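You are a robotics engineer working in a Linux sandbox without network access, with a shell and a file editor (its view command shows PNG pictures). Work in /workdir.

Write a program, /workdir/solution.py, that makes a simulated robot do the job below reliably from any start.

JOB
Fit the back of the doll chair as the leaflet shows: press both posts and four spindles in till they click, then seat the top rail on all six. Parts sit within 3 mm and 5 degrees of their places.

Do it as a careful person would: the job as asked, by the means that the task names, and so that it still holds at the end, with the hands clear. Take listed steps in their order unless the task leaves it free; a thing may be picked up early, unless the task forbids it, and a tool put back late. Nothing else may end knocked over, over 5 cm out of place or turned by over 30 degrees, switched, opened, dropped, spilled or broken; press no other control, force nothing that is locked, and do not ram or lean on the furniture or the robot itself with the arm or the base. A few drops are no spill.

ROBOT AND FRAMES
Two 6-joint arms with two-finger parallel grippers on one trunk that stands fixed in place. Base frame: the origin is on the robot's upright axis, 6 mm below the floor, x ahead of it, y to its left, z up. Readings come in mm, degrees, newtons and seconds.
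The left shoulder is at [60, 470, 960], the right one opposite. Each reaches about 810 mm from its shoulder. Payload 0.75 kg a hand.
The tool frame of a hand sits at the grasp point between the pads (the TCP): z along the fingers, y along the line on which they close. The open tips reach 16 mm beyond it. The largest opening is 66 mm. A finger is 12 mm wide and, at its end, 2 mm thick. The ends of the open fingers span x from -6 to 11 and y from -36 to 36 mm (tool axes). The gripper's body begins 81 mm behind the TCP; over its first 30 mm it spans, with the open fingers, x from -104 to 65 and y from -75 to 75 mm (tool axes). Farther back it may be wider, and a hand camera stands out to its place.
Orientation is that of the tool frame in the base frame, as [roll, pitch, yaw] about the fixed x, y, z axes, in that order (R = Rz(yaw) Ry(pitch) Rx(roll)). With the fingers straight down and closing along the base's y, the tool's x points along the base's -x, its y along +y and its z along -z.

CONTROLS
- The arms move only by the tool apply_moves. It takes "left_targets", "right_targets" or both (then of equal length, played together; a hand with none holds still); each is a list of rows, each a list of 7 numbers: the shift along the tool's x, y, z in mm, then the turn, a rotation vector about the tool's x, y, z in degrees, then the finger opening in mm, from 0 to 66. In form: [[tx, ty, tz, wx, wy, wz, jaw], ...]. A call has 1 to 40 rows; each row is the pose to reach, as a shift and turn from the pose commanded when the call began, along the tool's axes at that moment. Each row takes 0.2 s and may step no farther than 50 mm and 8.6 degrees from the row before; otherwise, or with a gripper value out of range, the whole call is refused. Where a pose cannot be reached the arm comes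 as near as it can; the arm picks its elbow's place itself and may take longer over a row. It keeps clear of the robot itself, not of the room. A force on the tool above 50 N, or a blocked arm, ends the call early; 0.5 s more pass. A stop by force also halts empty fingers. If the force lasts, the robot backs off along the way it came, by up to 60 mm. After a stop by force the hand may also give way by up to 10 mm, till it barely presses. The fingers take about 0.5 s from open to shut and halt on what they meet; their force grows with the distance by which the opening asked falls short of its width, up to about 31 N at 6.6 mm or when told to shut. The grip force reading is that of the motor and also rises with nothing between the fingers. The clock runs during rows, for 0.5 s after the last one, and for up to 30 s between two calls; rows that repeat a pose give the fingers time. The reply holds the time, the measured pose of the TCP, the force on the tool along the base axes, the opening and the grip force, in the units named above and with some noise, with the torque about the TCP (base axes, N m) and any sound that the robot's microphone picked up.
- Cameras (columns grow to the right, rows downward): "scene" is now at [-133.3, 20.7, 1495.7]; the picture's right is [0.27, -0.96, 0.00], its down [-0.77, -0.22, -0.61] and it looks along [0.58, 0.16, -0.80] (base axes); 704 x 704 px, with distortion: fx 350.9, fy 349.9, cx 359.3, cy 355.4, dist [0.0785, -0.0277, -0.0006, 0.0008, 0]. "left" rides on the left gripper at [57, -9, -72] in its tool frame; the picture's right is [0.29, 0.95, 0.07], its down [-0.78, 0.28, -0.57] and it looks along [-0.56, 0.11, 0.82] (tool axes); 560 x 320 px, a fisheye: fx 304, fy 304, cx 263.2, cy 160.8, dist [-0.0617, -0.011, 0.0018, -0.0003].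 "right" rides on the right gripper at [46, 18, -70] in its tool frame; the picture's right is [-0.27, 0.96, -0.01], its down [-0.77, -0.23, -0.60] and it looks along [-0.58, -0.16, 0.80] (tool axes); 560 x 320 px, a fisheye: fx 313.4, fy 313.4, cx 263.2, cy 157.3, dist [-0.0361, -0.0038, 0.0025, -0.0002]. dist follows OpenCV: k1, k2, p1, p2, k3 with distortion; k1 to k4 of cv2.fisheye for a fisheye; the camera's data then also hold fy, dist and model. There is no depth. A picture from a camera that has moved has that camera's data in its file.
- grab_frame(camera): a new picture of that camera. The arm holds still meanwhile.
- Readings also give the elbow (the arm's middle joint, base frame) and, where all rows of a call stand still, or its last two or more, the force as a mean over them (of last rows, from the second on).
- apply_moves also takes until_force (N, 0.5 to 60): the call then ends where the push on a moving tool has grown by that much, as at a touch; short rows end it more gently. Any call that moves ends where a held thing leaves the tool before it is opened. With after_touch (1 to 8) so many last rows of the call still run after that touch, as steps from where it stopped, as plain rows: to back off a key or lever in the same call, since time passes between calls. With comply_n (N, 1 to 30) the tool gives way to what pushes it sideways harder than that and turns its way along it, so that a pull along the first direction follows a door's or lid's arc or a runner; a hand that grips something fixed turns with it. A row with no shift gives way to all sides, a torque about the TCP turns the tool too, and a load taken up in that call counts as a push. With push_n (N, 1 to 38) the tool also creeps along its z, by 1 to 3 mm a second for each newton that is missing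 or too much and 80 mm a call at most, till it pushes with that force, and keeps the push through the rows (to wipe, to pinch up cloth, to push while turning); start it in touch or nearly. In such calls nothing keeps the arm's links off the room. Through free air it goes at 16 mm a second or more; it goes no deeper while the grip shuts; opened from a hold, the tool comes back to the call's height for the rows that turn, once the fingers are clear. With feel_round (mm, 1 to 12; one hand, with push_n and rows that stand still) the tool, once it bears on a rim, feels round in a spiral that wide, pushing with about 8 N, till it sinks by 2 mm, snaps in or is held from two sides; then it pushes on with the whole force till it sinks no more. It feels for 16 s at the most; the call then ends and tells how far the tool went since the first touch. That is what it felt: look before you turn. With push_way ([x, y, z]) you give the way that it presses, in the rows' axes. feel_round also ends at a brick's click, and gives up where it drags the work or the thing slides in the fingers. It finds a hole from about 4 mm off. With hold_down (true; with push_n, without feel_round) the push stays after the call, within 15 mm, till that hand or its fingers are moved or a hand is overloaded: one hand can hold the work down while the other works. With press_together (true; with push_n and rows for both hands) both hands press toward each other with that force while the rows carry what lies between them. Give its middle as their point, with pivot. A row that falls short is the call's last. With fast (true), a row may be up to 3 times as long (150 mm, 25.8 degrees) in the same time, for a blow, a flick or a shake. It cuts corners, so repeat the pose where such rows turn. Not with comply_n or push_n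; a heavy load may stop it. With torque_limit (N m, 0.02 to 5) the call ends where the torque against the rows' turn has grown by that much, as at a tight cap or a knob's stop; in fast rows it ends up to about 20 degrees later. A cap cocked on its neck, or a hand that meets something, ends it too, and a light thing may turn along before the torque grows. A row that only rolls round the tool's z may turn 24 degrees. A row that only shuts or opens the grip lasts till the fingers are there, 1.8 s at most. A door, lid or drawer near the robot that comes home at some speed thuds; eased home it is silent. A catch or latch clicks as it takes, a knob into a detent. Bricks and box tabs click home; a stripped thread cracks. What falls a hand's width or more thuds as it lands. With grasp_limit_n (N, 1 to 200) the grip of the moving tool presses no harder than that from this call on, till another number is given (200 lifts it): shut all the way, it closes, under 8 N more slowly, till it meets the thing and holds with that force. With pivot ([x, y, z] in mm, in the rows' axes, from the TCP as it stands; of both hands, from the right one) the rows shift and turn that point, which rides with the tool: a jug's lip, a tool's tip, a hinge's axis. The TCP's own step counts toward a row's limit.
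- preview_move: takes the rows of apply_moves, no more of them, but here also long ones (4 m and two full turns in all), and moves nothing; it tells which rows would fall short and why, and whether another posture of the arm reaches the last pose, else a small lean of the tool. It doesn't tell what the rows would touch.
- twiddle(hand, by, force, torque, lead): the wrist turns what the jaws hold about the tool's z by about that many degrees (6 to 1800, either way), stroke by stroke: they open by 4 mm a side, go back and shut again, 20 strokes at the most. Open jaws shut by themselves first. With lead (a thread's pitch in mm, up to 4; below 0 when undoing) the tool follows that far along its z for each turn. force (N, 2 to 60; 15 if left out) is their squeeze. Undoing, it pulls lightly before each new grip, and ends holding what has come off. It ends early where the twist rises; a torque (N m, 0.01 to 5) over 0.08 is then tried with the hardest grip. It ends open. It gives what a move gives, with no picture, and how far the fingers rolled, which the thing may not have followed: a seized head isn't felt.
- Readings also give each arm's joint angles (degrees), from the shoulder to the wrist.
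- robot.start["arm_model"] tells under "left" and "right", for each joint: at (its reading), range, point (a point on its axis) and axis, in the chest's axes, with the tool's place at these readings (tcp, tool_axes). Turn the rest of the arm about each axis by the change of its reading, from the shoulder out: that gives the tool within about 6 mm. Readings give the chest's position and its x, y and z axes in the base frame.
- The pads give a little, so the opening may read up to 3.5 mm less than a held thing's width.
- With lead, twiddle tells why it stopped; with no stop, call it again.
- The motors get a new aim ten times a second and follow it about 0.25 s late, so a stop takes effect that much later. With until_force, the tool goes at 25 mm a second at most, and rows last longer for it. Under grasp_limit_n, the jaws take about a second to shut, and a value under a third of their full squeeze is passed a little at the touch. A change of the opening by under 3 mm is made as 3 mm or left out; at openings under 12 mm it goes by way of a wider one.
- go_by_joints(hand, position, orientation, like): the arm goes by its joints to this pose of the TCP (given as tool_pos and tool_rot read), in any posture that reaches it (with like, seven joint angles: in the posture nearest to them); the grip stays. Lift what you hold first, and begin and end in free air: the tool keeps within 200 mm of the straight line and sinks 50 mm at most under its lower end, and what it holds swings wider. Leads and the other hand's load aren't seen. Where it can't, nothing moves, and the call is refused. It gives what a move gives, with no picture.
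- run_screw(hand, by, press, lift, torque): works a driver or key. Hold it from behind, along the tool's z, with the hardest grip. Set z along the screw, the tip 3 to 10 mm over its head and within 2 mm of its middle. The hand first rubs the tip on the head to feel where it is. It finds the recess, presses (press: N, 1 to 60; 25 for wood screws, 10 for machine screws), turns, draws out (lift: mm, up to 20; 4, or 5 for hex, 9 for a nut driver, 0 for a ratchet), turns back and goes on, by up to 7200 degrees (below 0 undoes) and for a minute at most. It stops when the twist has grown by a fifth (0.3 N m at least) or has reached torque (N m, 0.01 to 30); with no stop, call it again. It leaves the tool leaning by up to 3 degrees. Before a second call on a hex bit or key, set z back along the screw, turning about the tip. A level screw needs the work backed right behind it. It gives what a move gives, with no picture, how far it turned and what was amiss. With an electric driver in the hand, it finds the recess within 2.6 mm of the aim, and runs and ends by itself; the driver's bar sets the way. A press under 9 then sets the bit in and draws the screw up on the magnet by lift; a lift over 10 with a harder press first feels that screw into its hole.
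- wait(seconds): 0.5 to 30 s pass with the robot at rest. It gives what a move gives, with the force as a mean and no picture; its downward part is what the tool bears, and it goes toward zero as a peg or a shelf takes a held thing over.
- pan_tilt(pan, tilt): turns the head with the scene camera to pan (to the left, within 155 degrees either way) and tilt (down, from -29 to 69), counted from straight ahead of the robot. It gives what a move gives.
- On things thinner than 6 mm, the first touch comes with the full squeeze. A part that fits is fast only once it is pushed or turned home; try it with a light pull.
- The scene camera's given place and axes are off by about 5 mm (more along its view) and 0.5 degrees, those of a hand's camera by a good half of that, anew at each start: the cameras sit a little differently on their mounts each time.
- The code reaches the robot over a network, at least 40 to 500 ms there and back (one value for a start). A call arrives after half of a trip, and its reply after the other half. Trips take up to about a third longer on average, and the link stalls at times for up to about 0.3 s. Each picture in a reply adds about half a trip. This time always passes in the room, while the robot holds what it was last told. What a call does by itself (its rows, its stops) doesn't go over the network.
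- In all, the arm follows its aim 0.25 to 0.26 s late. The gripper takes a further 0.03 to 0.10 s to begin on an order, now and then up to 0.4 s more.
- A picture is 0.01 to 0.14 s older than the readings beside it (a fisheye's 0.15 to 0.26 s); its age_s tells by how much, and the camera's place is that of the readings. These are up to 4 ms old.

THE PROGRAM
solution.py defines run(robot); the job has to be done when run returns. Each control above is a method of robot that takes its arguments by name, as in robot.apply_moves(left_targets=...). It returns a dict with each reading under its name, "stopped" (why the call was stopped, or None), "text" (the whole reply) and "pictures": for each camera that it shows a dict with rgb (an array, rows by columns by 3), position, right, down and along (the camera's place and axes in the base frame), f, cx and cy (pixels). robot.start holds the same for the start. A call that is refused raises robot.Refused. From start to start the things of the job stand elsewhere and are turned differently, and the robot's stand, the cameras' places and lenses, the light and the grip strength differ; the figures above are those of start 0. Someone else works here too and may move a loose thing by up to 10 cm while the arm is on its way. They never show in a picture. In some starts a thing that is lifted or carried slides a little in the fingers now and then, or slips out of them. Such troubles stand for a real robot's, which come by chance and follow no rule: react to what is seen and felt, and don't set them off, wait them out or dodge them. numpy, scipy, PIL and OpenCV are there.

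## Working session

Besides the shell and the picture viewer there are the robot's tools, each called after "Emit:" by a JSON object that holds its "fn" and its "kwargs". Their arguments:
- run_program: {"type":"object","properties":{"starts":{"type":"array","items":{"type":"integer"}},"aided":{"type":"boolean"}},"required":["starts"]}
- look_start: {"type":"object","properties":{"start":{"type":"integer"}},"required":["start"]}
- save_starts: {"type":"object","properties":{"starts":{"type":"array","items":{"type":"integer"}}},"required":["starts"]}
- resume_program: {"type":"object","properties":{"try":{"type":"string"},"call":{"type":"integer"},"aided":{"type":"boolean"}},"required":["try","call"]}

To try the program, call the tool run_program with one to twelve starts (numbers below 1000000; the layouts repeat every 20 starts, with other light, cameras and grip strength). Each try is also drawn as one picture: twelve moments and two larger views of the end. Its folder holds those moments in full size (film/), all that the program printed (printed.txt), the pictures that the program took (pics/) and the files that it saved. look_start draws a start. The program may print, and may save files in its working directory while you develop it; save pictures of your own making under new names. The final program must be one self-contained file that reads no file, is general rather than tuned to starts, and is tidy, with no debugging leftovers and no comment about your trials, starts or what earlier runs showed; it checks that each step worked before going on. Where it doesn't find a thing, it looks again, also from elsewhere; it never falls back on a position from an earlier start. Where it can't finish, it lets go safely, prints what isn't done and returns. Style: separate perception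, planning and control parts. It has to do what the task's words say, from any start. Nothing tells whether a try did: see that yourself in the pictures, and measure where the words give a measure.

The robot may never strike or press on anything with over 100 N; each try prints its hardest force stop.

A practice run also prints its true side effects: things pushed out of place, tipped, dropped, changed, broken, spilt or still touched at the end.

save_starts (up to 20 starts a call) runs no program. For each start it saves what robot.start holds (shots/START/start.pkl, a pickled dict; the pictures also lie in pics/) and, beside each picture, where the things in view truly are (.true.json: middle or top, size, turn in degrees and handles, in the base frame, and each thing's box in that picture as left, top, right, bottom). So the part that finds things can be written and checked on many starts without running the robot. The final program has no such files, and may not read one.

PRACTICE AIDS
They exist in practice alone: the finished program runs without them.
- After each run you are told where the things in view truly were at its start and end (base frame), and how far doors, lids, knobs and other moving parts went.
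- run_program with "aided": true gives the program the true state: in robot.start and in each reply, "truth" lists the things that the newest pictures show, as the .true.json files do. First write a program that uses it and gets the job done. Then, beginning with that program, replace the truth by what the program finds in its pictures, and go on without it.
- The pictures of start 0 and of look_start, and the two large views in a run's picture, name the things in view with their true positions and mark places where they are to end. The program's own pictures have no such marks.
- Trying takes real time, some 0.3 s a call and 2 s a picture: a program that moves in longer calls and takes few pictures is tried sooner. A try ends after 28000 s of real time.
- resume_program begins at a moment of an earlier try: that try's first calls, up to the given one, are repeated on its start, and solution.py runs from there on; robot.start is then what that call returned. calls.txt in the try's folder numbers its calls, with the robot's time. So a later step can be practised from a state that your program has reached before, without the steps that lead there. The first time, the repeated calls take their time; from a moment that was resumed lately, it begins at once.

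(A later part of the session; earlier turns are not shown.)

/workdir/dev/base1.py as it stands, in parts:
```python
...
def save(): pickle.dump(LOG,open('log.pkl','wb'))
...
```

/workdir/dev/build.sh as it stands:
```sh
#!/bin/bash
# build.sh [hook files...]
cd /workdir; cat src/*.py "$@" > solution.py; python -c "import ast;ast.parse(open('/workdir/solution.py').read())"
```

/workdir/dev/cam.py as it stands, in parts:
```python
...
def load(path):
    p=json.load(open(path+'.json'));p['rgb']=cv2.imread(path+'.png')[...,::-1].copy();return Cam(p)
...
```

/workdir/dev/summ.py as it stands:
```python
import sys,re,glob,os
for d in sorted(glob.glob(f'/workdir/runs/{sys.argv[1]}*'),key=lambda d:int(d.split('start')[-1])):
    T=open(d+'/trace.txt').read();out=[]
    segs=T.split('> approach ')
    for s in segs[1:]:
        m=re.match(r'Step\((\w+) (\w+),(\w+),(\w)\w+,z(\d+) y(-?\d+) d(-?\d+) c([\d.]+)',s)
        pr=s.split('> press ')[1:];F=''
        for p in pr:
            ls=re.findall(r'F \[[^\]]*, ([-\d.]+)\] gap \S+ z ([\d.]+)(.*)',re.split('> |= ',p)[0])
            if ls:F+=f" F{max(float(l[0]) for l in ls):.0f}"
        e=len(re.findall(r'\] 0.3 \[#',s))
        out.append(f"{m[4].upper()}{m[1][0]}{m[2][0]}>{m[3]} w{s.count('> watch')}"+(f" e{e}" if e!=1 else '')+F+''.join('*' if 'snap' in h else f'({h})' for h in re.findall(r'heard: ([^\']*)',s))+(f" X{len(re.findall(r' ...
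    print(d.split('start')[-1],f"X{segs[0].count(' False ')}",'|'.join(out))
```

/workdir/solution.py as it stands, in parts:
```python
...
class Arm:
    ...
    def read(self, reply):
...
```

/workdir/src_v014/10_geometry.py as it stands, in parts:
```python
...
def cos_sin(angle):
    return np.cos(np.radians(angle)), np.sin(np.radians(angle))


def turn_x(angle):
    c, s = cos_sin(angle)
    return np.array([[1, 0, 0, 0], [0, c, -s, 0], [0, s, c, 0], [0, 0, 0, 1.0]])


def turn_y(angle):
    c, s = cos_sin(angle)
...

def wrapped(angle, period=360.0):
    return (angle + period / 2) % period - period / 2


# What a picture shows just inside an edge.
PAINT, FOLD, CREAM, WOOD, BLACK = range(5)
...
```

```bash
cd /workdir && cat src/80_job.py
```

```text
# ======================================================================================
# Control, part 2: moving and looking
# ======================================================================================


class Worker:
    """The robot's two arms and three cameras, tied to what is known of the world."""

    HOMES = {"left": shift(330, 340, 1110) @ attitude(-35, 65), "right": shift(330, -340, 1110) @ attitude(35, 65)}
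    HEAD_TURNS = ((10, 45), (35, 45), (-25, 45), (5, 62))
    NOOKS = ((-10, 210), (-10, -200), (-140, 0), (110, 0), (-200, 230), (-200, -230), (0, 400), (0, -400))

    def __init__(self, robot):
        self.robot, self.clicked = robot, False
        self.arms = {side: Arm(side, robot.start, self.call) for side in SIDES}
        self.world = World(self.arms, robot.start["pictures"])

    def call(self, control, **arguments):
        """Calls one of the robot's controls, unless a part has been dropped, and takes in readings and sounds."""
        self.check_holds()
        try:
            reply = getattr(self.robot, control)(**arguments)
        except self.robot.Refused as refusal:
            raise Trouble(f"{control} was refused: {refusal}") from refusal
        self.clicked |= bool(re.search(r"^heard.*(snap|click)", reply["text"], re.MULTILINE))
        if "left_tool_pos" in reply:
            for side, arm in self.arms.items():
                arm.read(reply)
                self.world.move_arm(side, arm.q)
        return reply

    def check_holds(self):
        for side, arm in self.arms.items():
            if arm.gap < 4 and (part := self.world.held_by(side)):
                self.world.lose(part)
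                raise Trouble(f"{part.name} is not between the fingers")

    def travel(self, side, postures):
        """Goes through free air to the first of the postures to which there is a way. Tells whether there was one."""
        arm, room = self.arms[side], Room(self.world, side)
        for q in postures:
            route = q is not None and room.route(arm.q, q)
            if route:
                arm.glide(route, 3.8)
                self.world.shake(side, 1.0)
                return True
        return False

    def travel_to(self, side, tool):
        if not self.travel(side, [Room(self.world, side).joints(tool)]):
            raise Trouble(f"there is no free way for the {side} arm")

    def go_home(self, side):
        arm = self.arms[side]
        if np.abs(arm.q - arm.kinematics.joints(self.HOMES[side])).max() > 12:
            self.travel_to(side, self.HOMES[side])

    def make_way(self):
        """Sends both arms home, the higher one first."""
        for side in sorted(SIDES, key=lambda side: -self.world.pose(side)[2, 3]):
            self.go_home(side)

    def slide(self, side, tool, pace=1.2, touching=False):
        """Moves the tool in a straight line."""
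        postures = Room(self.world, side).line(self.world.pose(side), tool)
        if not postures:
            raise Trouble(f"the {side} arm is at the end of its reach")
        self.arms[side].glide(postures, pace, touching)
        self.world.shake(side, 2.0 if touching else 0.3)

    def back_off(self, side):
        self.slide(side, self.world.pose(side) @ shift(z=-55), 1.5)

    def settle(self, side, tool, points, tolerance, tries=8):
        """Corrects the arm till the points, given in the tool's frame, are level within tolerance."""
        q = Room(self.world, side).joints(tool)
        for attempt in range(tries):
            miss = carry(tool, points) - carry(self.world.pose(side), points)
            if q is None or (np.linalg.norm(miss[:, :2], axis=1).max() < tolerance * (1 + attempt / tries)
                             and np.abs(miss[:, 2]).max() < 1.6):
                break
            self.arms[side].follow([q])

    def photograph(self, camera):
        self.world.take_picture(camera, self.call("grab_frame", camera=camera)["pictures"][camera])

    def overview(self):
        """Takes a picture from the head. Gives a copy of the world to try it on, so that it isn't counted twice."""
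        self.photograph("scene")
        return copy.copy(self.world)

    def look(self, side, part=None):
        """Takes a picture from a hand and fits the kit, then the part. Gives the last fit."""
        self.photograph(side)
        fit = self.world.match_kit(side, part)
        if fit is False and self.overview().match_kit("scene", part) is False:
            raise Trouble("the chair is not where it was")
        return self.world.match_part(side, part) if part else fit

    def take_lookout(self, side, planner, *arguments):
        """Brings a free hand, wide open, to one of the planner's first postures that give a new view."""
        arm = self.arms[side]
        if arm.gap < 60:
            arm.grip(66)
        postures = [q for q in planner(self.world, side, *arguments) if np.abs(q - arm.q).max() > 10]
        return self.travel(side, postures[:4])

    def watch(self, side, part, keep_free=()):
        """Looks at a part's mates from where the free hand sees them best."""
        return self.look(side, part) if self.take_lookout(side, plan_watch, part, keep_free) else None

    def peer_at(self, target, side=None):
        """Brings a hand's camera over a point, the nearer hand's if none is named. Gives the hand, or None."""
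        side = side or min(SIDES, key=lambda side: np.linalg.norm(target - self.arms[side].kinematics.shoulder))
        self.go_home(OTHER[side])
        return side if self.take_lookout(side, plan_peering, target) else None

    def head_views(self):
        """Searches in pictures from the head, turned this way and that."""
        for turn in (None, *self.HEAD_TURNS):
            if turn:
                self.call("pan_tilt", pan=turn[0], tilt=turn[1])
                self.world.loosen("scene camera", (1, 1, 1, 0.1, 0.1, 0.1))
            self.photograph("scene")
            yield Search(self.world, "scene")

    def locate_kit(self, known_height):
        if not any(search.find_kit(known_height) for search in self.head_views()):
            raise Trouble("the chair is not to be seen")

    def locate(self, part):
        """Looks for a part from the head, and with a hand where the head saw it; failing that, in all nooks."""
        world = self.world

        def hints():
            if part in world.parts:
                yield carry(world.pose(part.name), part.middle), 40
            self.make_way()
            for search in itertools.islice(self.head_views(), 2):
                if search.find_part(part, world.pose("board")[:3, 3], 600):
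                    yield carry(world.pose(part.name), part.middle), 40
                    break
            for nook in self.NOOKS:
                yield carry(world.pose("board"), (*nook, BOARD_Z)), 220

        for target, radius in hints():
            side = self.peer_at(target)
            world.lose(part)
            if side and self.inspect(side, part, target, radius):
                return
        raise Trouble(f"{part.name} is not to be seen")

    def inspect(self, side, part, near, radius):
        """Searches a hand's view for a part and measures it again from elsewhere. Tells whether it is there."""
        self.look(side)
        if not Search(self.world, side).find_part(part, near, radius):
            return False
        side = self.peer_at(carry(self.world.pose(part.name), part.middle))
        part.measured = not side or self.look(side, part) is not False
        if not part.measured:
            self.world.lose(part)
        return part.measured


# ======================================================================================
# Control, part 3: the job
# ======================================================================================


class Job(Worker):
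    """Fits the posts, the spindles and the rail, one step at a time, each planned from how things are by then."""

    PATIENCE, MOST_STEPS = 7, 16
    PROUD = 1.3  # how high a stick stands in its hole before it clicks

    def __init__(self, robot):
        super().__init__(robot)
        for side in SIDES:
            self.world.match(side, {side + " fingers"})
        self.parts = set_out_kit(self.world)
        self.surveyed, self.step = False, Step(0.0, None, None, None, None)

    def survey(self):
        """Finds the kit from the head, then measures it, and each arm against it, with the hands' cameras."""
        world = self.world
        for side, arm in self.arms.items():
            arm.jump(arm.kinematics.joints(self.HOMES[side]))
        self.locate_kit(known_height=False)
        self.spot_loose_parts()
        for side in reversed(SIDES):
            for _ in range(3):
                if self.peer_at(world.pose("chair")[:3, 3], side):
                    self.photograph(side)
                    world.match(side, {side + " fingers"})
                    if world.match_kit(side):
                        break
            else:
                raise Trouble(f"the {side} hand doesn't see the chair")
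        self.surveyed = True

    def spot_loose_parts(self):
        """Checks in the head's latest picture that loose parts lie where they did, and searches it for the rest."""
        world = self.world
        for part in self.parts:
            if part in world.parts and not part.place and part not in map(world.held_by, SIDES):
                if copy.copy(world).match("scene", {part.name}) is False:
                    world.lose(part)
            if part not in world.parts:
                Search(world, "scene").find_part(part, world.pose("board")[:3, 3], 450)

    def review(self):
        """Makes sure from the head that nothing has been moved."""
        if not self.overview().match_kit("scene"):
            self.make_way()
            if not self.overview().match_kit("scene"):
                self.locate_kit(known_height=True)
        self.spot_loose_parts()

    def approach(self, step):
        """Brings the open fingers round a part, looking twice on the way."""
        world, side, part = self.world, step.side, step.part

        def poses():
            return taking(tool_for(world.pose(part.name), step.grasp))

        def check():
            if self.look(side, part) is False:
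                world.lose(part)
                raise Trouble(f"{part.name} is not where it was")

        self.go_home(OTHER[side])
        self.arms[side].grip(opening(part, step.grasp))
        self.travel_to(side, poses()[1])
        check()
        self.slide(side, poses()[0] @ shift(z=-8), 1.8)
        check()
        self.slide(side, poses()[0])
        self.settle(side, poses()[0], [PINCH], 1.0, 4)

    def pick_up(self, side, part):
        world, arm = self.world, self.arms[side]
        arm.grip(0)
        world.put_in_hand(part, side)
        self.slide(side, shift(z=LIFT) @ world.pose(side), 0.8, touching=True)
        world.loosen("board", (0.3, 0.3, 0, 0, 0, 0.08, 0))
        self.look(side, part)
        if part.shape.distance(carry(world.relative(side, part.name), [PINCH]))[0] > 2:
            self.put_down(side)
            raise Trouble(f"{part.name} hung by the fingertips")

    def put_down(self, side):
        """Lowers the held part onto whatever is under it, and opens the hand."""
        world, arm, room = self.world, self.arms[side], Room(self.world, side)
        way = room.line(world.pose(side), shift(z=-400) @ world.pose(side), 2.0)
        arm.glide([arm.q, *itertools.takewhile(lambda q: room.clearance(q) > -1, way)], 1.2, touching=True)
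        world.lose(world.held_by(side))
        arm.grip(arm.gap + 14)

    def holding(self, side, seat, height, offset=(0, 0)):
        """The tool's pose that holds its part this high over the seat."""
        world = self.world
        return rigid(world.pose("chair") @ shift(*offset, height) @ seat
                     @ world.relative(side, world.held_by(side).name))

    def misses(self, part, seat):
        """How far the part's mates are from their places, in the chair's frame."""
        return carry(self.world.relative(part.name, "chair"), part.mates) - carry(seat, part.mates)

    def watch_held(self, side, place, seat):
        """Looks at the held part with the other hand, which keeps out of its way to the seat."""
        return self.watch(OTHER[side], self.world.held_by(side), placing(self.holding(side, seat, 0), place)[::2])

    def check_grasp(self, side, place, seat):
        """Sees how the part sits between the fingers, with the other hand's help if need be."""
        part = self.world.held_by(side)
        if self.look(side, part) is False and not any(self.watch_held(side, place, seat) for _ in range(3)):
            part.measured = False
            raise Trouble(f"{part.name} has shifted between the fingers")

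    def measure(self, side, place, seat):
        """Looks at the held part from several sides, till its mates are well known against the chair."""
        world, part = self.world, self.world.held_by(side)
        self.check_grasp(side, place, seat)
        for _ in range(4):
            self.watch_held(side, place, seat)
            if world.doubt(world.slopes(part.name, "chair", part.mates)) < (0.5 if place.final else 1.0):
                break

    def bring(self, side, place, seat):
        """Carries the held part to just over its seat."""
        self.go_home(OTHER[side])
        self.travel_to(side, placing(self.holding(side, seat, 0), place)[1])
        self.check_grasp(side, place, seat)
        self.slide(side, self.holding(side, seat, TENON + 8))

    def enter(self, side, place, seat):
        """Lowers the held part into its seat; if it lands on a rim, lifts it and aims again."""
        world, part = self.world, self.world.held_by(side)
        for offset in ((0, 0), (0, 0), (0, 0), (1, 0), (-1, 0), (0, 1), (0, -1)):
            self.measure(side, place, seat)
            self.slide(side, self.holding(side, seat, TENON + 3, offset), 0.5)
            for _ in range(3):
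                points = carry(world.relative(part.name, side), part.mates)
                self.settle(side, self.holding(side, seat, TENON + 3, offset), points, 0.5)
                self.look(OTHER[side], part)
                if np.linalg.norm(self.misses(part, seat)[:, :2] - offset, axis=1).max() < 0.9:
                    break
            self.arms[side].sink(self.misses(part, seat)[:, 2].mean() - TENON / 2)
            self.slide(side, self.holding(side, seat, 2.0, offset), 0.3, touching=True)
            self.look(OTHER[side], part)
            heights = self.misses(part, seat)[:, 2]
            if self.clicked or heights.max() < 7:
                return
            self.slide(side, shift(z=TENON + 5 - heights.min()) @ world.pose(side), 0.5, touching=True)
        raise Trouble(f"{part.name} doesn't go in")

    def press(self, side, tool, most):
        """Presses down harder and harder, keeping the tool over its place, till a click or a force of most."""
        world, arm, room = self.world, self.arms[side], Room(self.world, side)
        for push in range(4, int(1.5 * most), 3):
            if self.clicked or world.pose(side)[2, 3] < tool[2, 3] - 4:
                break
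            q = room.joints(shift(z=world.pose(side)[2, 3] - 1.5 - tool[2, 3]) @ tool)
            arm.lean(np.zeros(6) if q is None or arm.force[2] > 30 else q - arm.q, push)
            if arm.force[2] > most:
                break
        arm.relax()
        world.loosen("board", (0.3, 0.3, 0, 0, 0, 0.08, 0))
        world.loosen("chair", (0.3, 0.3, 0.1, 0.06, 0.06, 0.15))

    def press_on_shoulder(self, side, stick):
        """Takes a stick by its upper tenon, where the fingers can't slide down, and presses it home."""
        world, arm = self.world, self.arms[side]
        gap, start = arm.jaw, world.pose(side)
        for height in (2.5, 4.5, 6.5):
            tool = on_shoulder(start, world.pose(stick.name), height)
            self.slide(side, tool, 0.6)
            self.settle(side, tool, [FINGER_CORNER], 0.8, 5)
            arm.grip(0)
            on_tenon = 3 < arm.gap < 2 * stick.shape.tenon_radius + 2
            if on_tenon:
                self.press(side, shift(z=-height - 2) @ tool, 40)
            arm.grip(gap)
            if on_tenon:
                return

    def let_go(self, side, place, seat):
        arm, part = self.arms[side], self.world.held_by(side)
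        proud = self.PROUD if place in HOLES and not self.clicked else 0.0
        self.world.put_in_place(part, place, shift(z=proud) @ seat)
        arm.grip(arm.gap + (4.5 if place in HOLES else 14))

    def deliver(self, side, places):
        """Puts the held part into the best of these places, or aside if the grasp suits none of them."""
        world, part = self.world, self.world.held_by(side)
        if not part.measured:
            self.make_way()
            self.look(side)
            part.measured = Search(world, side).find_held(part)
        plan = (plan_seating(world, side, places)
                or plan_seating(world, side, world.free_places(part.shape, STANDS + RESTS)))
        if plan is None:
            raise Trouble(f"{part.name} sits too askew in the hand")
        place, seat = plan
        self.bring(side, place, seat)
        self.enter(side, place, seat)
        self.press(side, self.holding(side, seat, 0), 18 if place is CREST else 11 if place.final else 6)
        self.let_go(side, place, seat)

    def secure(self, side, part):
        """Makes a stick click if it hasn't yet, takes the hand away and checks how the part sits."""
        if part.place in HOLES and not self.clicked:
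            self.press_on_shoulder(side, part)
        self.note_click()
        self.back_off(side)
        if part.place is CREST:
            part.fitted = self.rail_is_seated(part)
        if part.place.final and not part.fitted:
            raise Trouble(f"{part.name} hasn't gone home")

    def note_click(self):
        """A click shows that the stick at hand is home."""
        if self.clicked and self.step.place in HOLES:
            self.world.put_in_place(self.step.part, self.step.place, self.step.place.pose)
            self.step.part.fitted = True
        self.clicked = False

    def rail_is_seated(self, rail):
        """Measures with both hands how high the rail's ends are over the posts' shoulders."""
        world = self.world
        world.loosen(rail.name, (0.5, 0.5, 3, 2, 1, 0.3))
        seen = [self.watch(side, rail) for side in SIDES]
        heights = carry(world.relative(rail.name, "chair"), rail.mates)[:, 2] - STICK
        rail.measured = any(seen)
        return rail.measured and heights.max() < 1.5

    def undone(self):
        return [part for part in self.parts if not part.fitted]

    def advance(self):
        """Does the next step for the kind of part whose turn it is."""
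        parts = [part for part in self.undone() if part.shape is self.undone()[0].shape]
        if not self.surveyed:
            self.survey()
        self.review()
        if not any(map(self.world.held_by, SIDES)):
            for part in parts:
                if not part.measured:
                    self.locate(part)
            step = plan_step(self.world, parts)
            if step is None:
                raise Trouble(f"no hand can get at {parts[0].name} and bring it to its place")
            self.step = step
            self.approach(step)
            if step.part.place not in HOLES:
                self.pick_up(step.side, step.part)
        self.clicked = False
        if self.world.held_by(self.step.side):
            self.deliver(self.step.side, [self.step.place])
        self.secure(self.step.side, self.step.part)

    def recover(self):
        """Gets the hands into free air after a trouble."""
        world = self.world
        self.note_click()
        for side, arm in self.arms.items():
            arm.relax()
            if not world.held_by(side) and arm.jaw == 0:
                arm.grip(arm.gap + 8)
            if Room(world, side).clearance(arm.q) < 15:
                if world.held_by(side):
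                    self.slide(side, shift(z=LIFT) @ world.pose(side), 0.8, touching=True)
                else:
                    self.back_off(side)
            if not arm.command_known:
                arm.jump(arm.command)

    def persist(self, action, *arguments):
        """Carries out an action, and after a trouble recovers and starts it anew. Tells whether it got through."""
        for attempt in range(self.PATIENCE):
            try:
                if attempt:
                    self.recover()
                action(*arguments)
                return True
            except (Trouble, ArithmeticError, ValueError, cv2.error) as trouble:
                print(f"Trouble: {trouble}.")
        return False

    def empty_hands(self, get_rid):
        for side in filter(self.world.held_by, SIDES):
            get_rid(side)
            self.back_off(side)

    def give_up(self):
        """Puts what is still in a hand back into a stand or onto the seat; failing that, down where it is."""
        self.persist(self.recover)
        if not self.persist(self.empty_hands, partial(self.deliver, places=[])):
            self.persist(self.empty_hands, self.put_down)

    def work(self):
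        for _ in range(self.MOST_STEPS):
            if self.undone() and not self.persist(self.advance):
                self.give_up()
                break
        self.persist(self.make_way)
        left = ", ".join(part.name for part in self.undone())
        print(f"Not fitted: {left}." if left else "All six sticks have clicked home and the top rail is seated.")


def run(robot):
    Job(robot).work()
```

```bash
cd /workdir && ls shots | tr '\n' ' '; ls shots/0 shots/0/pics; python - <<'E'
import json,glob
d=json.load(open(sorted(glob.glob('shots/0/pics/*scene*.true.json'))[0]))
print(json.dumps(d)[:2500])
E
```

```text
0 1 10 11 12 13 14 15 16 17 18 19 2 3 4 5 6 7 8 9 shots/0:
pics
start.pkl

shots/0/pics:
000_left.json
000_left.png
000_left.true.json
000_right.json
000_right.png
000_right.true.json
000_scene.json
000_scene.png
000_scene.true.json
{"time_s": 0.0, "things": [{"name": "top rail", "centre": [431.0, 339.0, 785.0], "size": [168.0, 19.0, 38.0], "yaw": 84.0, "tilt": 0, "foot_top_z": [766.0, 804.0], "box": [270, 316, 330, 344]}, {"name": "back post", "centre": [310.0, 364.0, 829.0], "size": [20.0, 20.0, 118.0], "yaw": 92.0, "tilt": 0, "foot_top_z": [771.0, 888.0], "box": [261, 333, 276, 364]}, {"name": "back post", "centre": [330.0, 290.0, 829.0], "size": [20.0, 20.0, 118.0], "yaw": -105.0, "tilt": 0, "foot_top_z": [771.0, 888.0], "box": [296, 333, 307, 365]}, {"name": "spindle", "centre": [417.0, -43.0, 829.0], "size": [17.0, 17.0, 118.0], "yaw": 3.0, "tilt": 0, "foot_top_z": [771.0, 888.0], "box": [440, 336, 453, 366]}, {"name": "spindle", "centre": [436.0, -117.0, 829.0], "size": [17.0, 17.0, 118.0], "yaw": 164.0, "tilt": 0, "foot_top_z": [771.0, 888.0], "box": [471, 337, 488, 367]}, {"name": "spindle", "centre": [509.0, -18.0, 829.0], "size": [17.0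, 17.0, 118.0], "yaw": 107.0, "tilt": 0, "foot_top_z": [771.0, 888.0], "box": [435, 306, 448, 337]}, {"name": "spindle", "centre": [528.0, -92.0, 829.0], "size": [17.0, 17.0, 118.0], "yaw": 23.0, "tilt": 0, "foot_top_z": [771.0, 888.0], "box": [465, 306, 480, 337]}, {"name": "doll chair", "centre": [459.0, 136.0, 819.0], "size": [171.0, 151.0, 108.0], "yaw": -75.0, "tilt": 0, "foot_top_z": [765.0, 873.0], "box": [342, 291, 415, 362]}, {"name": "folded teal t-shirt", "centre": [597.0, -523.0, 775.0], "corners": [[464.0, -508.0, 775.0], [607.0, -651.0, 781.0], [723.0, -506.0, 783.0], [551.0, -400.0, 775.0]], "top_z": 786.0, "box": [591, 315, 704, 398]}, {"name": "folded teal t-shirt", "centre": [605.0, -522.0, 756.0], "corners": [[475.0, -501.0, 757.0], [609.0, -648.0, 762.0], [731.0, -511.0, 763.0], [566.0, -398.0, 758.0]], "top_z": 766.0, "box": [586, 320, 651, 397]}, {"name": "chair work board", "centre": [440.0, 132.0, 764.0], "size": [631.0, 287.0, 37.0], "yaw": -75.0, "tilt": 0, "foot_top_z": [746.0, 783.0], "box": [244, 305, 511, 400]}]}
```

```bash
cd /workdir && python - <<'E'
import json,glob
from PIL import Image
W,H=300,200
sheet=Image.new('RGB',(W*5,H*4))
for s in range(20):
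    d=json.load(open(f'shots/{s}/pics/000_scene.true.json'))
    b=[t for t in d['things'] if t['name']=='doll chair'][0]['box']
    cx=(b[0]+b[2])//2; top=b[1]
    im=Image.open(f'shots/{s}/pics/000_scene.png').convert('RGB').crop((cx-130,top-135,cx+130,top+38)).resize((W,H),Image.LANCZOS)
    sheet.paste(im,((s%5)*W,(s//5)*H))
sheet.save('v/leaflets_all.png')
E
```

```text
(no output)
```

View /workdir/v/leaflets_all.png

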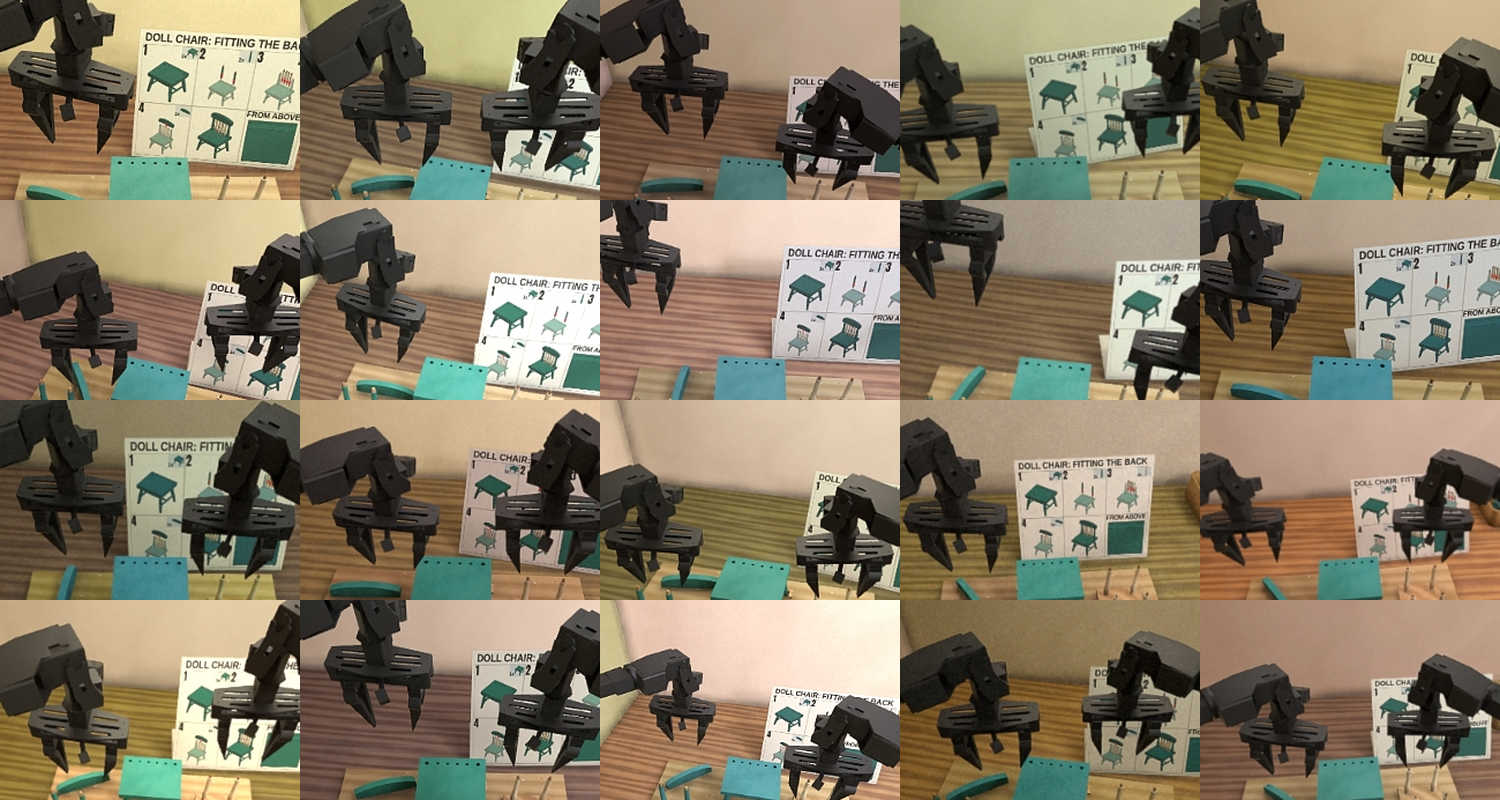

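```bash
cd /workdir && ls runs | tr '\n' ' '; d=$(ls -d runs/014* | head -1); ls $d; ls $d/pics | grep scene.png | head -20; ls $d/film
```

```text
002_start0 003_start0 004_start0 005_start0 006_start0 007_start0 007_start2 008_start0 009_start0 010_start0 011_start1 011_start10 011_start11 011_start13 011_start14 011_start2 011_start3 011_start4 011_start6 011_start7 011_start8 011_start9 012_start10018 012_start1005 012_start11019 012_start12013 012_start2012 012_start3001 012_start4009 012_start5010 012_start6004 012_start7015 012_start8016 012_start9017 013_start1005 013_start12013 014_start13000 014_start14002 014_start15003 014_start16006 014_start17007 014_start18008 014_start19011 014_start20014 014_start21012 014_start22005 014_start23013 014_start24017 015_start20014 015_start21012 016_start0 016_start11 016_start7 016_start8 017_start0 017_start11 017_start2 017_start4 017_start8 017_start9 018_start0 018_start10 018_start11 018_start2 018_start4 018_start9 calls.txt
film
film.png
log.pkl
o000_left.jpg
o000_right.jpg
o005_right.jpg
o008_left.jpg
o012_left.jpg
o014_left.jpg
o018_left.jpg
o020_left.jpg
o022_left.jpg
o024_right.jpg
o033_right.jpg
o035_right.jpg
o037_right.jpg
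o039_left.jpg
o041_right.jpg
o045_right.jpg
o047_right.jpg
o073_left.jpg
o075_left.jpg
o081_left.jpg
o083_left.jpg
o085_left.jpg
o087_right.jpg
o089_right.jpg
o091_right.jpg
o118_left.jpg
o120_left.jpg
o124_left.jpg
o126_left.jpg
o128_left.jpg
o130_right.jpg
o137_right.jpg
o139_right.jpg
o149_left.jpg
o151_left.jpg
o155_left.jpg
o157_left.jpg
o159_left.jpg
o161_right.jpg
o163_right.jpg
o165_right.jpg
o167_right.jpg
o169_right.jpg
o180_left.jpg
o182_left.jpg
o186_left.jpg
o188_left.jpg
o190_left.jpg
o192_right.jpg
o194_right.jpg
o196_right.jpg
o202_right.jpg
o204_right.jpg
o214_left.jpg
o216_left.jpg
o221_left.jpg
o223_left.jpg
o225_left.jpg
o227_right.jpg
o232_right.jpg
o234_right.jpg
o245_left.jpg
o247_left.jpg
o250_left.jpg
o252_left.jpg
o256_left.jpg
o258_left.jpg
o260_left.jpg
o262_right.jpg
o264_right.jpg
o266_right.jpg
o270_right.jpg
o272_right.jpg
o285_left.jpg
o287_right.jpg
p003.png
p005.png
p008.png
p009.png
p012.png
p014.png
p018.png
p020.png
p022.png
p024.png
p033.png
p035.png
p037.png
p039.png
p041.png
p045.png
p047.png
p069.png
p073.png
p075.png
p081.png
p083.png
p085.png
p087.png
p089.png
p091.png
p114.png
p118.png
p120.png
p124.png
p126.png
p128.png
p130.png
p137.png
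p139.png
p145.png
p149.png
p151.png
p155.png
p157.png
p159.png
p161.png
p163.png
p165.png
p167.png
p169.png
p176.png
p180.png
p182.png
p186.png
p188.png
p190.png
p192.png
p194.png
p196.png
p202.png
p204.png
p210.png
p214.png
p216.png
p221.png
p223.png
p225.png
p227.png
p232.png
p234.png
p241.png
p245.png
p247.png
p250.png
p252.png
p256.png
p258.png
p260.png
p262.png
p264.png
p266.png
p270.png
p272.png
p285.png
p287.png
pics
printed.txt
solution.py
trace.txt
000_scene.png
003_scene.png
011_scene.png
084_scene.png
136_scene.png
171_scene.png
205_scene.png
242_scene.png
275_scene.png
00_0s.png
01_29s.png
02_66s.png
03_98s.png
04_121s.png
05_150s.png
06_190s.png
07_244s.png
08_293s.png
09_390s.png
10_456s.png
11_559s.png
```

```bash
cd /workdir && python - <<'E'
import json,glob,re
from PIL import Image
W,H=320,210
by={}
for d in sorted(glob.glob('runs/01[124]_start*')):
    n=int(d.split('start')[1]); by[n%20]=d
print(sorted(by))
sheet=Image.new('RGB',(W*5,H*4))
for s in range(20):
    if s not in by: continue
    d=json.load(open(f'shots/{s}/pics/000_scene.true.json'))
    b=[t for t in d['things'] if t['name']=='doll chair'][0]['box']
    cx=(b[0]+b[2])//2; top=b[1]
    f=sorted(glob.glob(by[s]+'/pics/*scene.png'))[1]
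    im=Image.open(f).convert('RGB').crop((cx-70,top-135,cx+220,top+55)).resize((W,H),Image.LANCZOS)
    sheet.paste(im,((s%5)*W,(s//5)*H))
sheet.save('v/leaflets_all2.png')
E
```

```text
[0, 1, 2, 3, 4, 5, 6, 7, 8, 9, 10, 11, 12, 13, 14, 15, 16, 17, 18, 19]
```

View /workdir/v/leaflets_all2.png

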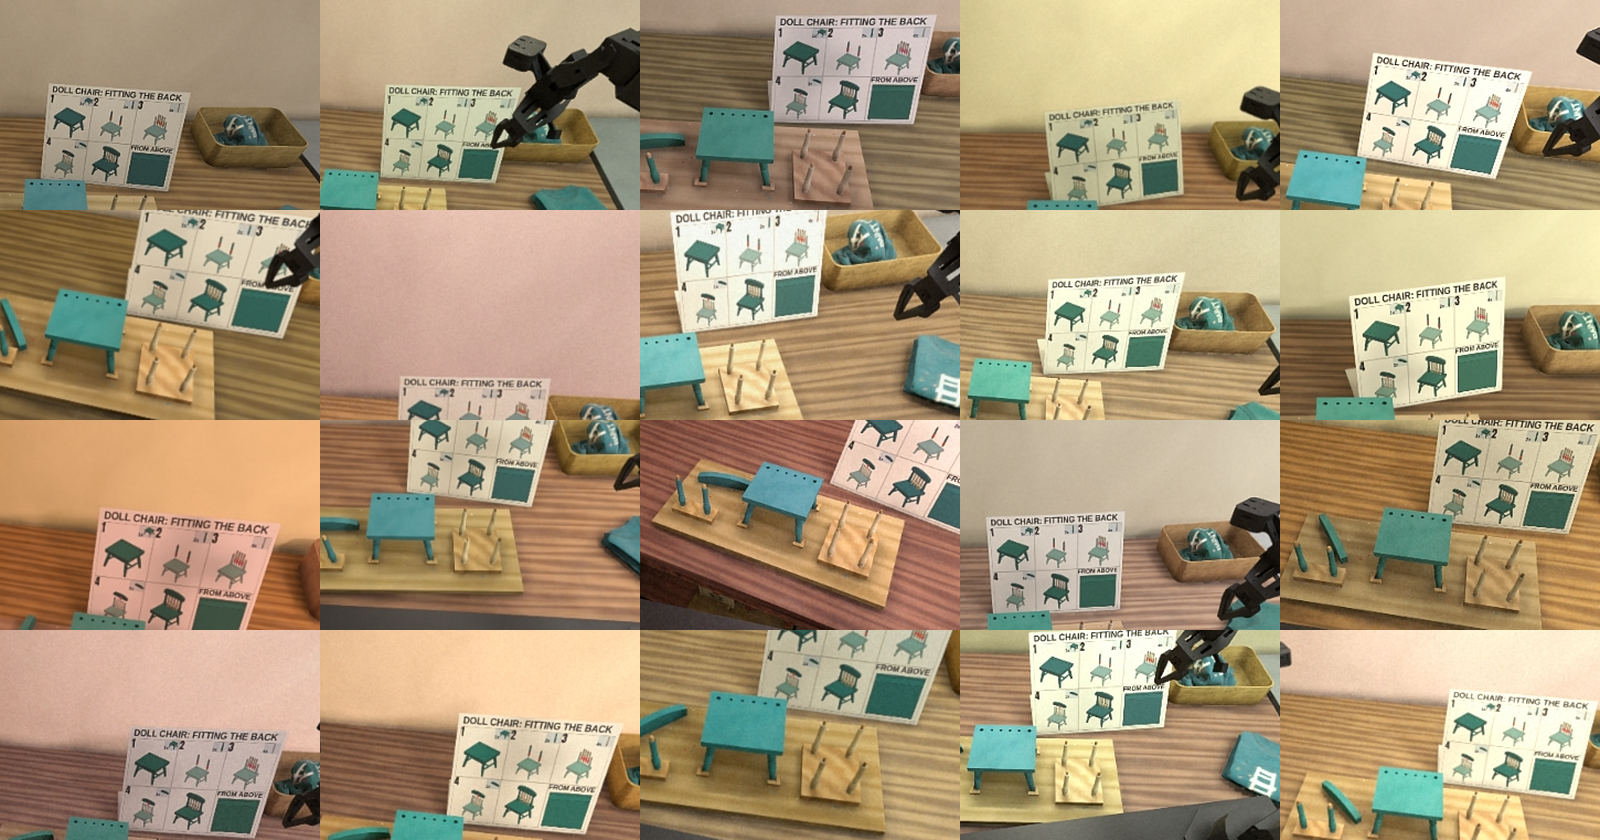

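```bash
cd /workdir && python - <<'E'
p='src/10_geometry.py'
s=open(p).read()
doc='''"""Fits the back of the doll chair: both posts, then the four spindles, then the top rail.

Perception fits the kit's shapes to the pictures and keeps one Kalman filter over the parts, the cameras
and the arms' errors. Planning chooses grasps, routes and viewpoints from that estimate. Control has one
hand fit a part while the other hand's camera watches; a stick counts as fitted once it has clicked, and
the rail once both its ends are measured to lie on the posts' shoulders.
"""

'''
if not s.startswith('"""'):
    open(p,'w').write(doc+s)
E
dev/build.sh; wc -l solution.py; awk 'length>120{print FILENAME": "FNR": "length}' solution.py; (python -m pyflakes solution.py || true) 2>&1 | head; (python -m pycodestyle --max-line-length=120 solution.py || true) 2>&1 | head; grep -nE "open\(|truth|pickle|imwrite|print\(|start [0-9]|trial run|earlier" solution.py; python - <<'E'
import ast,re,collections
src=open('/workdir/solution.py').read()
t=ast.parse(src)
names=set()
for n in ast.walk(t):
    if isinstance(n,(ast.FunctionDef,ast.ClassDef)): names.add(n.name)
    if isinstance(n,ast.Name) and isinstance(n.ctx,ast.Store): names.add(n.id)
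    if isinstance(n,ast.Attribute) and isinstance(n.ctx,ast.Store): names.add(n.attr)
    if isinstance(n,(ast.Import,ast.ImportFrom)):
        for a in n.names: names.add(a.asname or a.name)
c=collections.Counter(re.findall(r'\w+',src))
print('once:',[n for n in names if c[n]<2])
E
tail -c 100 solution.py | od -c | tail -3
```

```text
2052 solution.py
python3.13: No module named pyflakes
python3.13: No module named pycodestyle
2027:                print(f"Trouble: {trouble}.")
2048:        print(f"Not fitted: {left}." if left else "All six sticks have clicked home and the top rail is seated.")
once: ['wrapped', 'run', 'turn_x']
0000120           J   o   b   (   r   o   b   o   t   )   .   w   o   r
0000140   k   (   )  \n
0000144
```

```bash
cd /workdir && grep -n "turn_x\|wrapped" dev/hook.py dev/fault.py dev/lib.py dev/b1.py dev/summ.py dev/land.py | head; python - <<'E'
p='src/10_geometry.py'
s=open(p).read()
s=s.replace('''def turn_x(angle):
    c, s = cos_sin(angle)
    return np.array([[1, 0, 0, 0], [0, c, -s, 0], [0, s, c, 0], [0, 0, 0, 1.0]])


''','')
s=s.replace('''def wrapped(angle, period=360.0):
    return (angle + period / 2) % period - period / 2


''','')
open(p,'w').write(s)
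E
dev/build.sh; md5sum solution.py; cp -r src src_v019
```

```text
dev/b1.py:19:        print(k,ok,np.r_[B[:3,3],bearing(B[:3,0]),np.linalg.norm(B[:3,0])]-truejig(k),ok2 and (carry(w.relative('top rail','board'),[0,0,19])-carry(inverse(jigpose(truejig(k))),r['centre']),round(wrapped(bearing(w.pose('top rail')[:3,1])-r['yaw'],180))),round(t1-t,1),round(time.time()-t1,1),flush=True)
38d06eda4c1a15091d716d8fc097935d  solution.py
```

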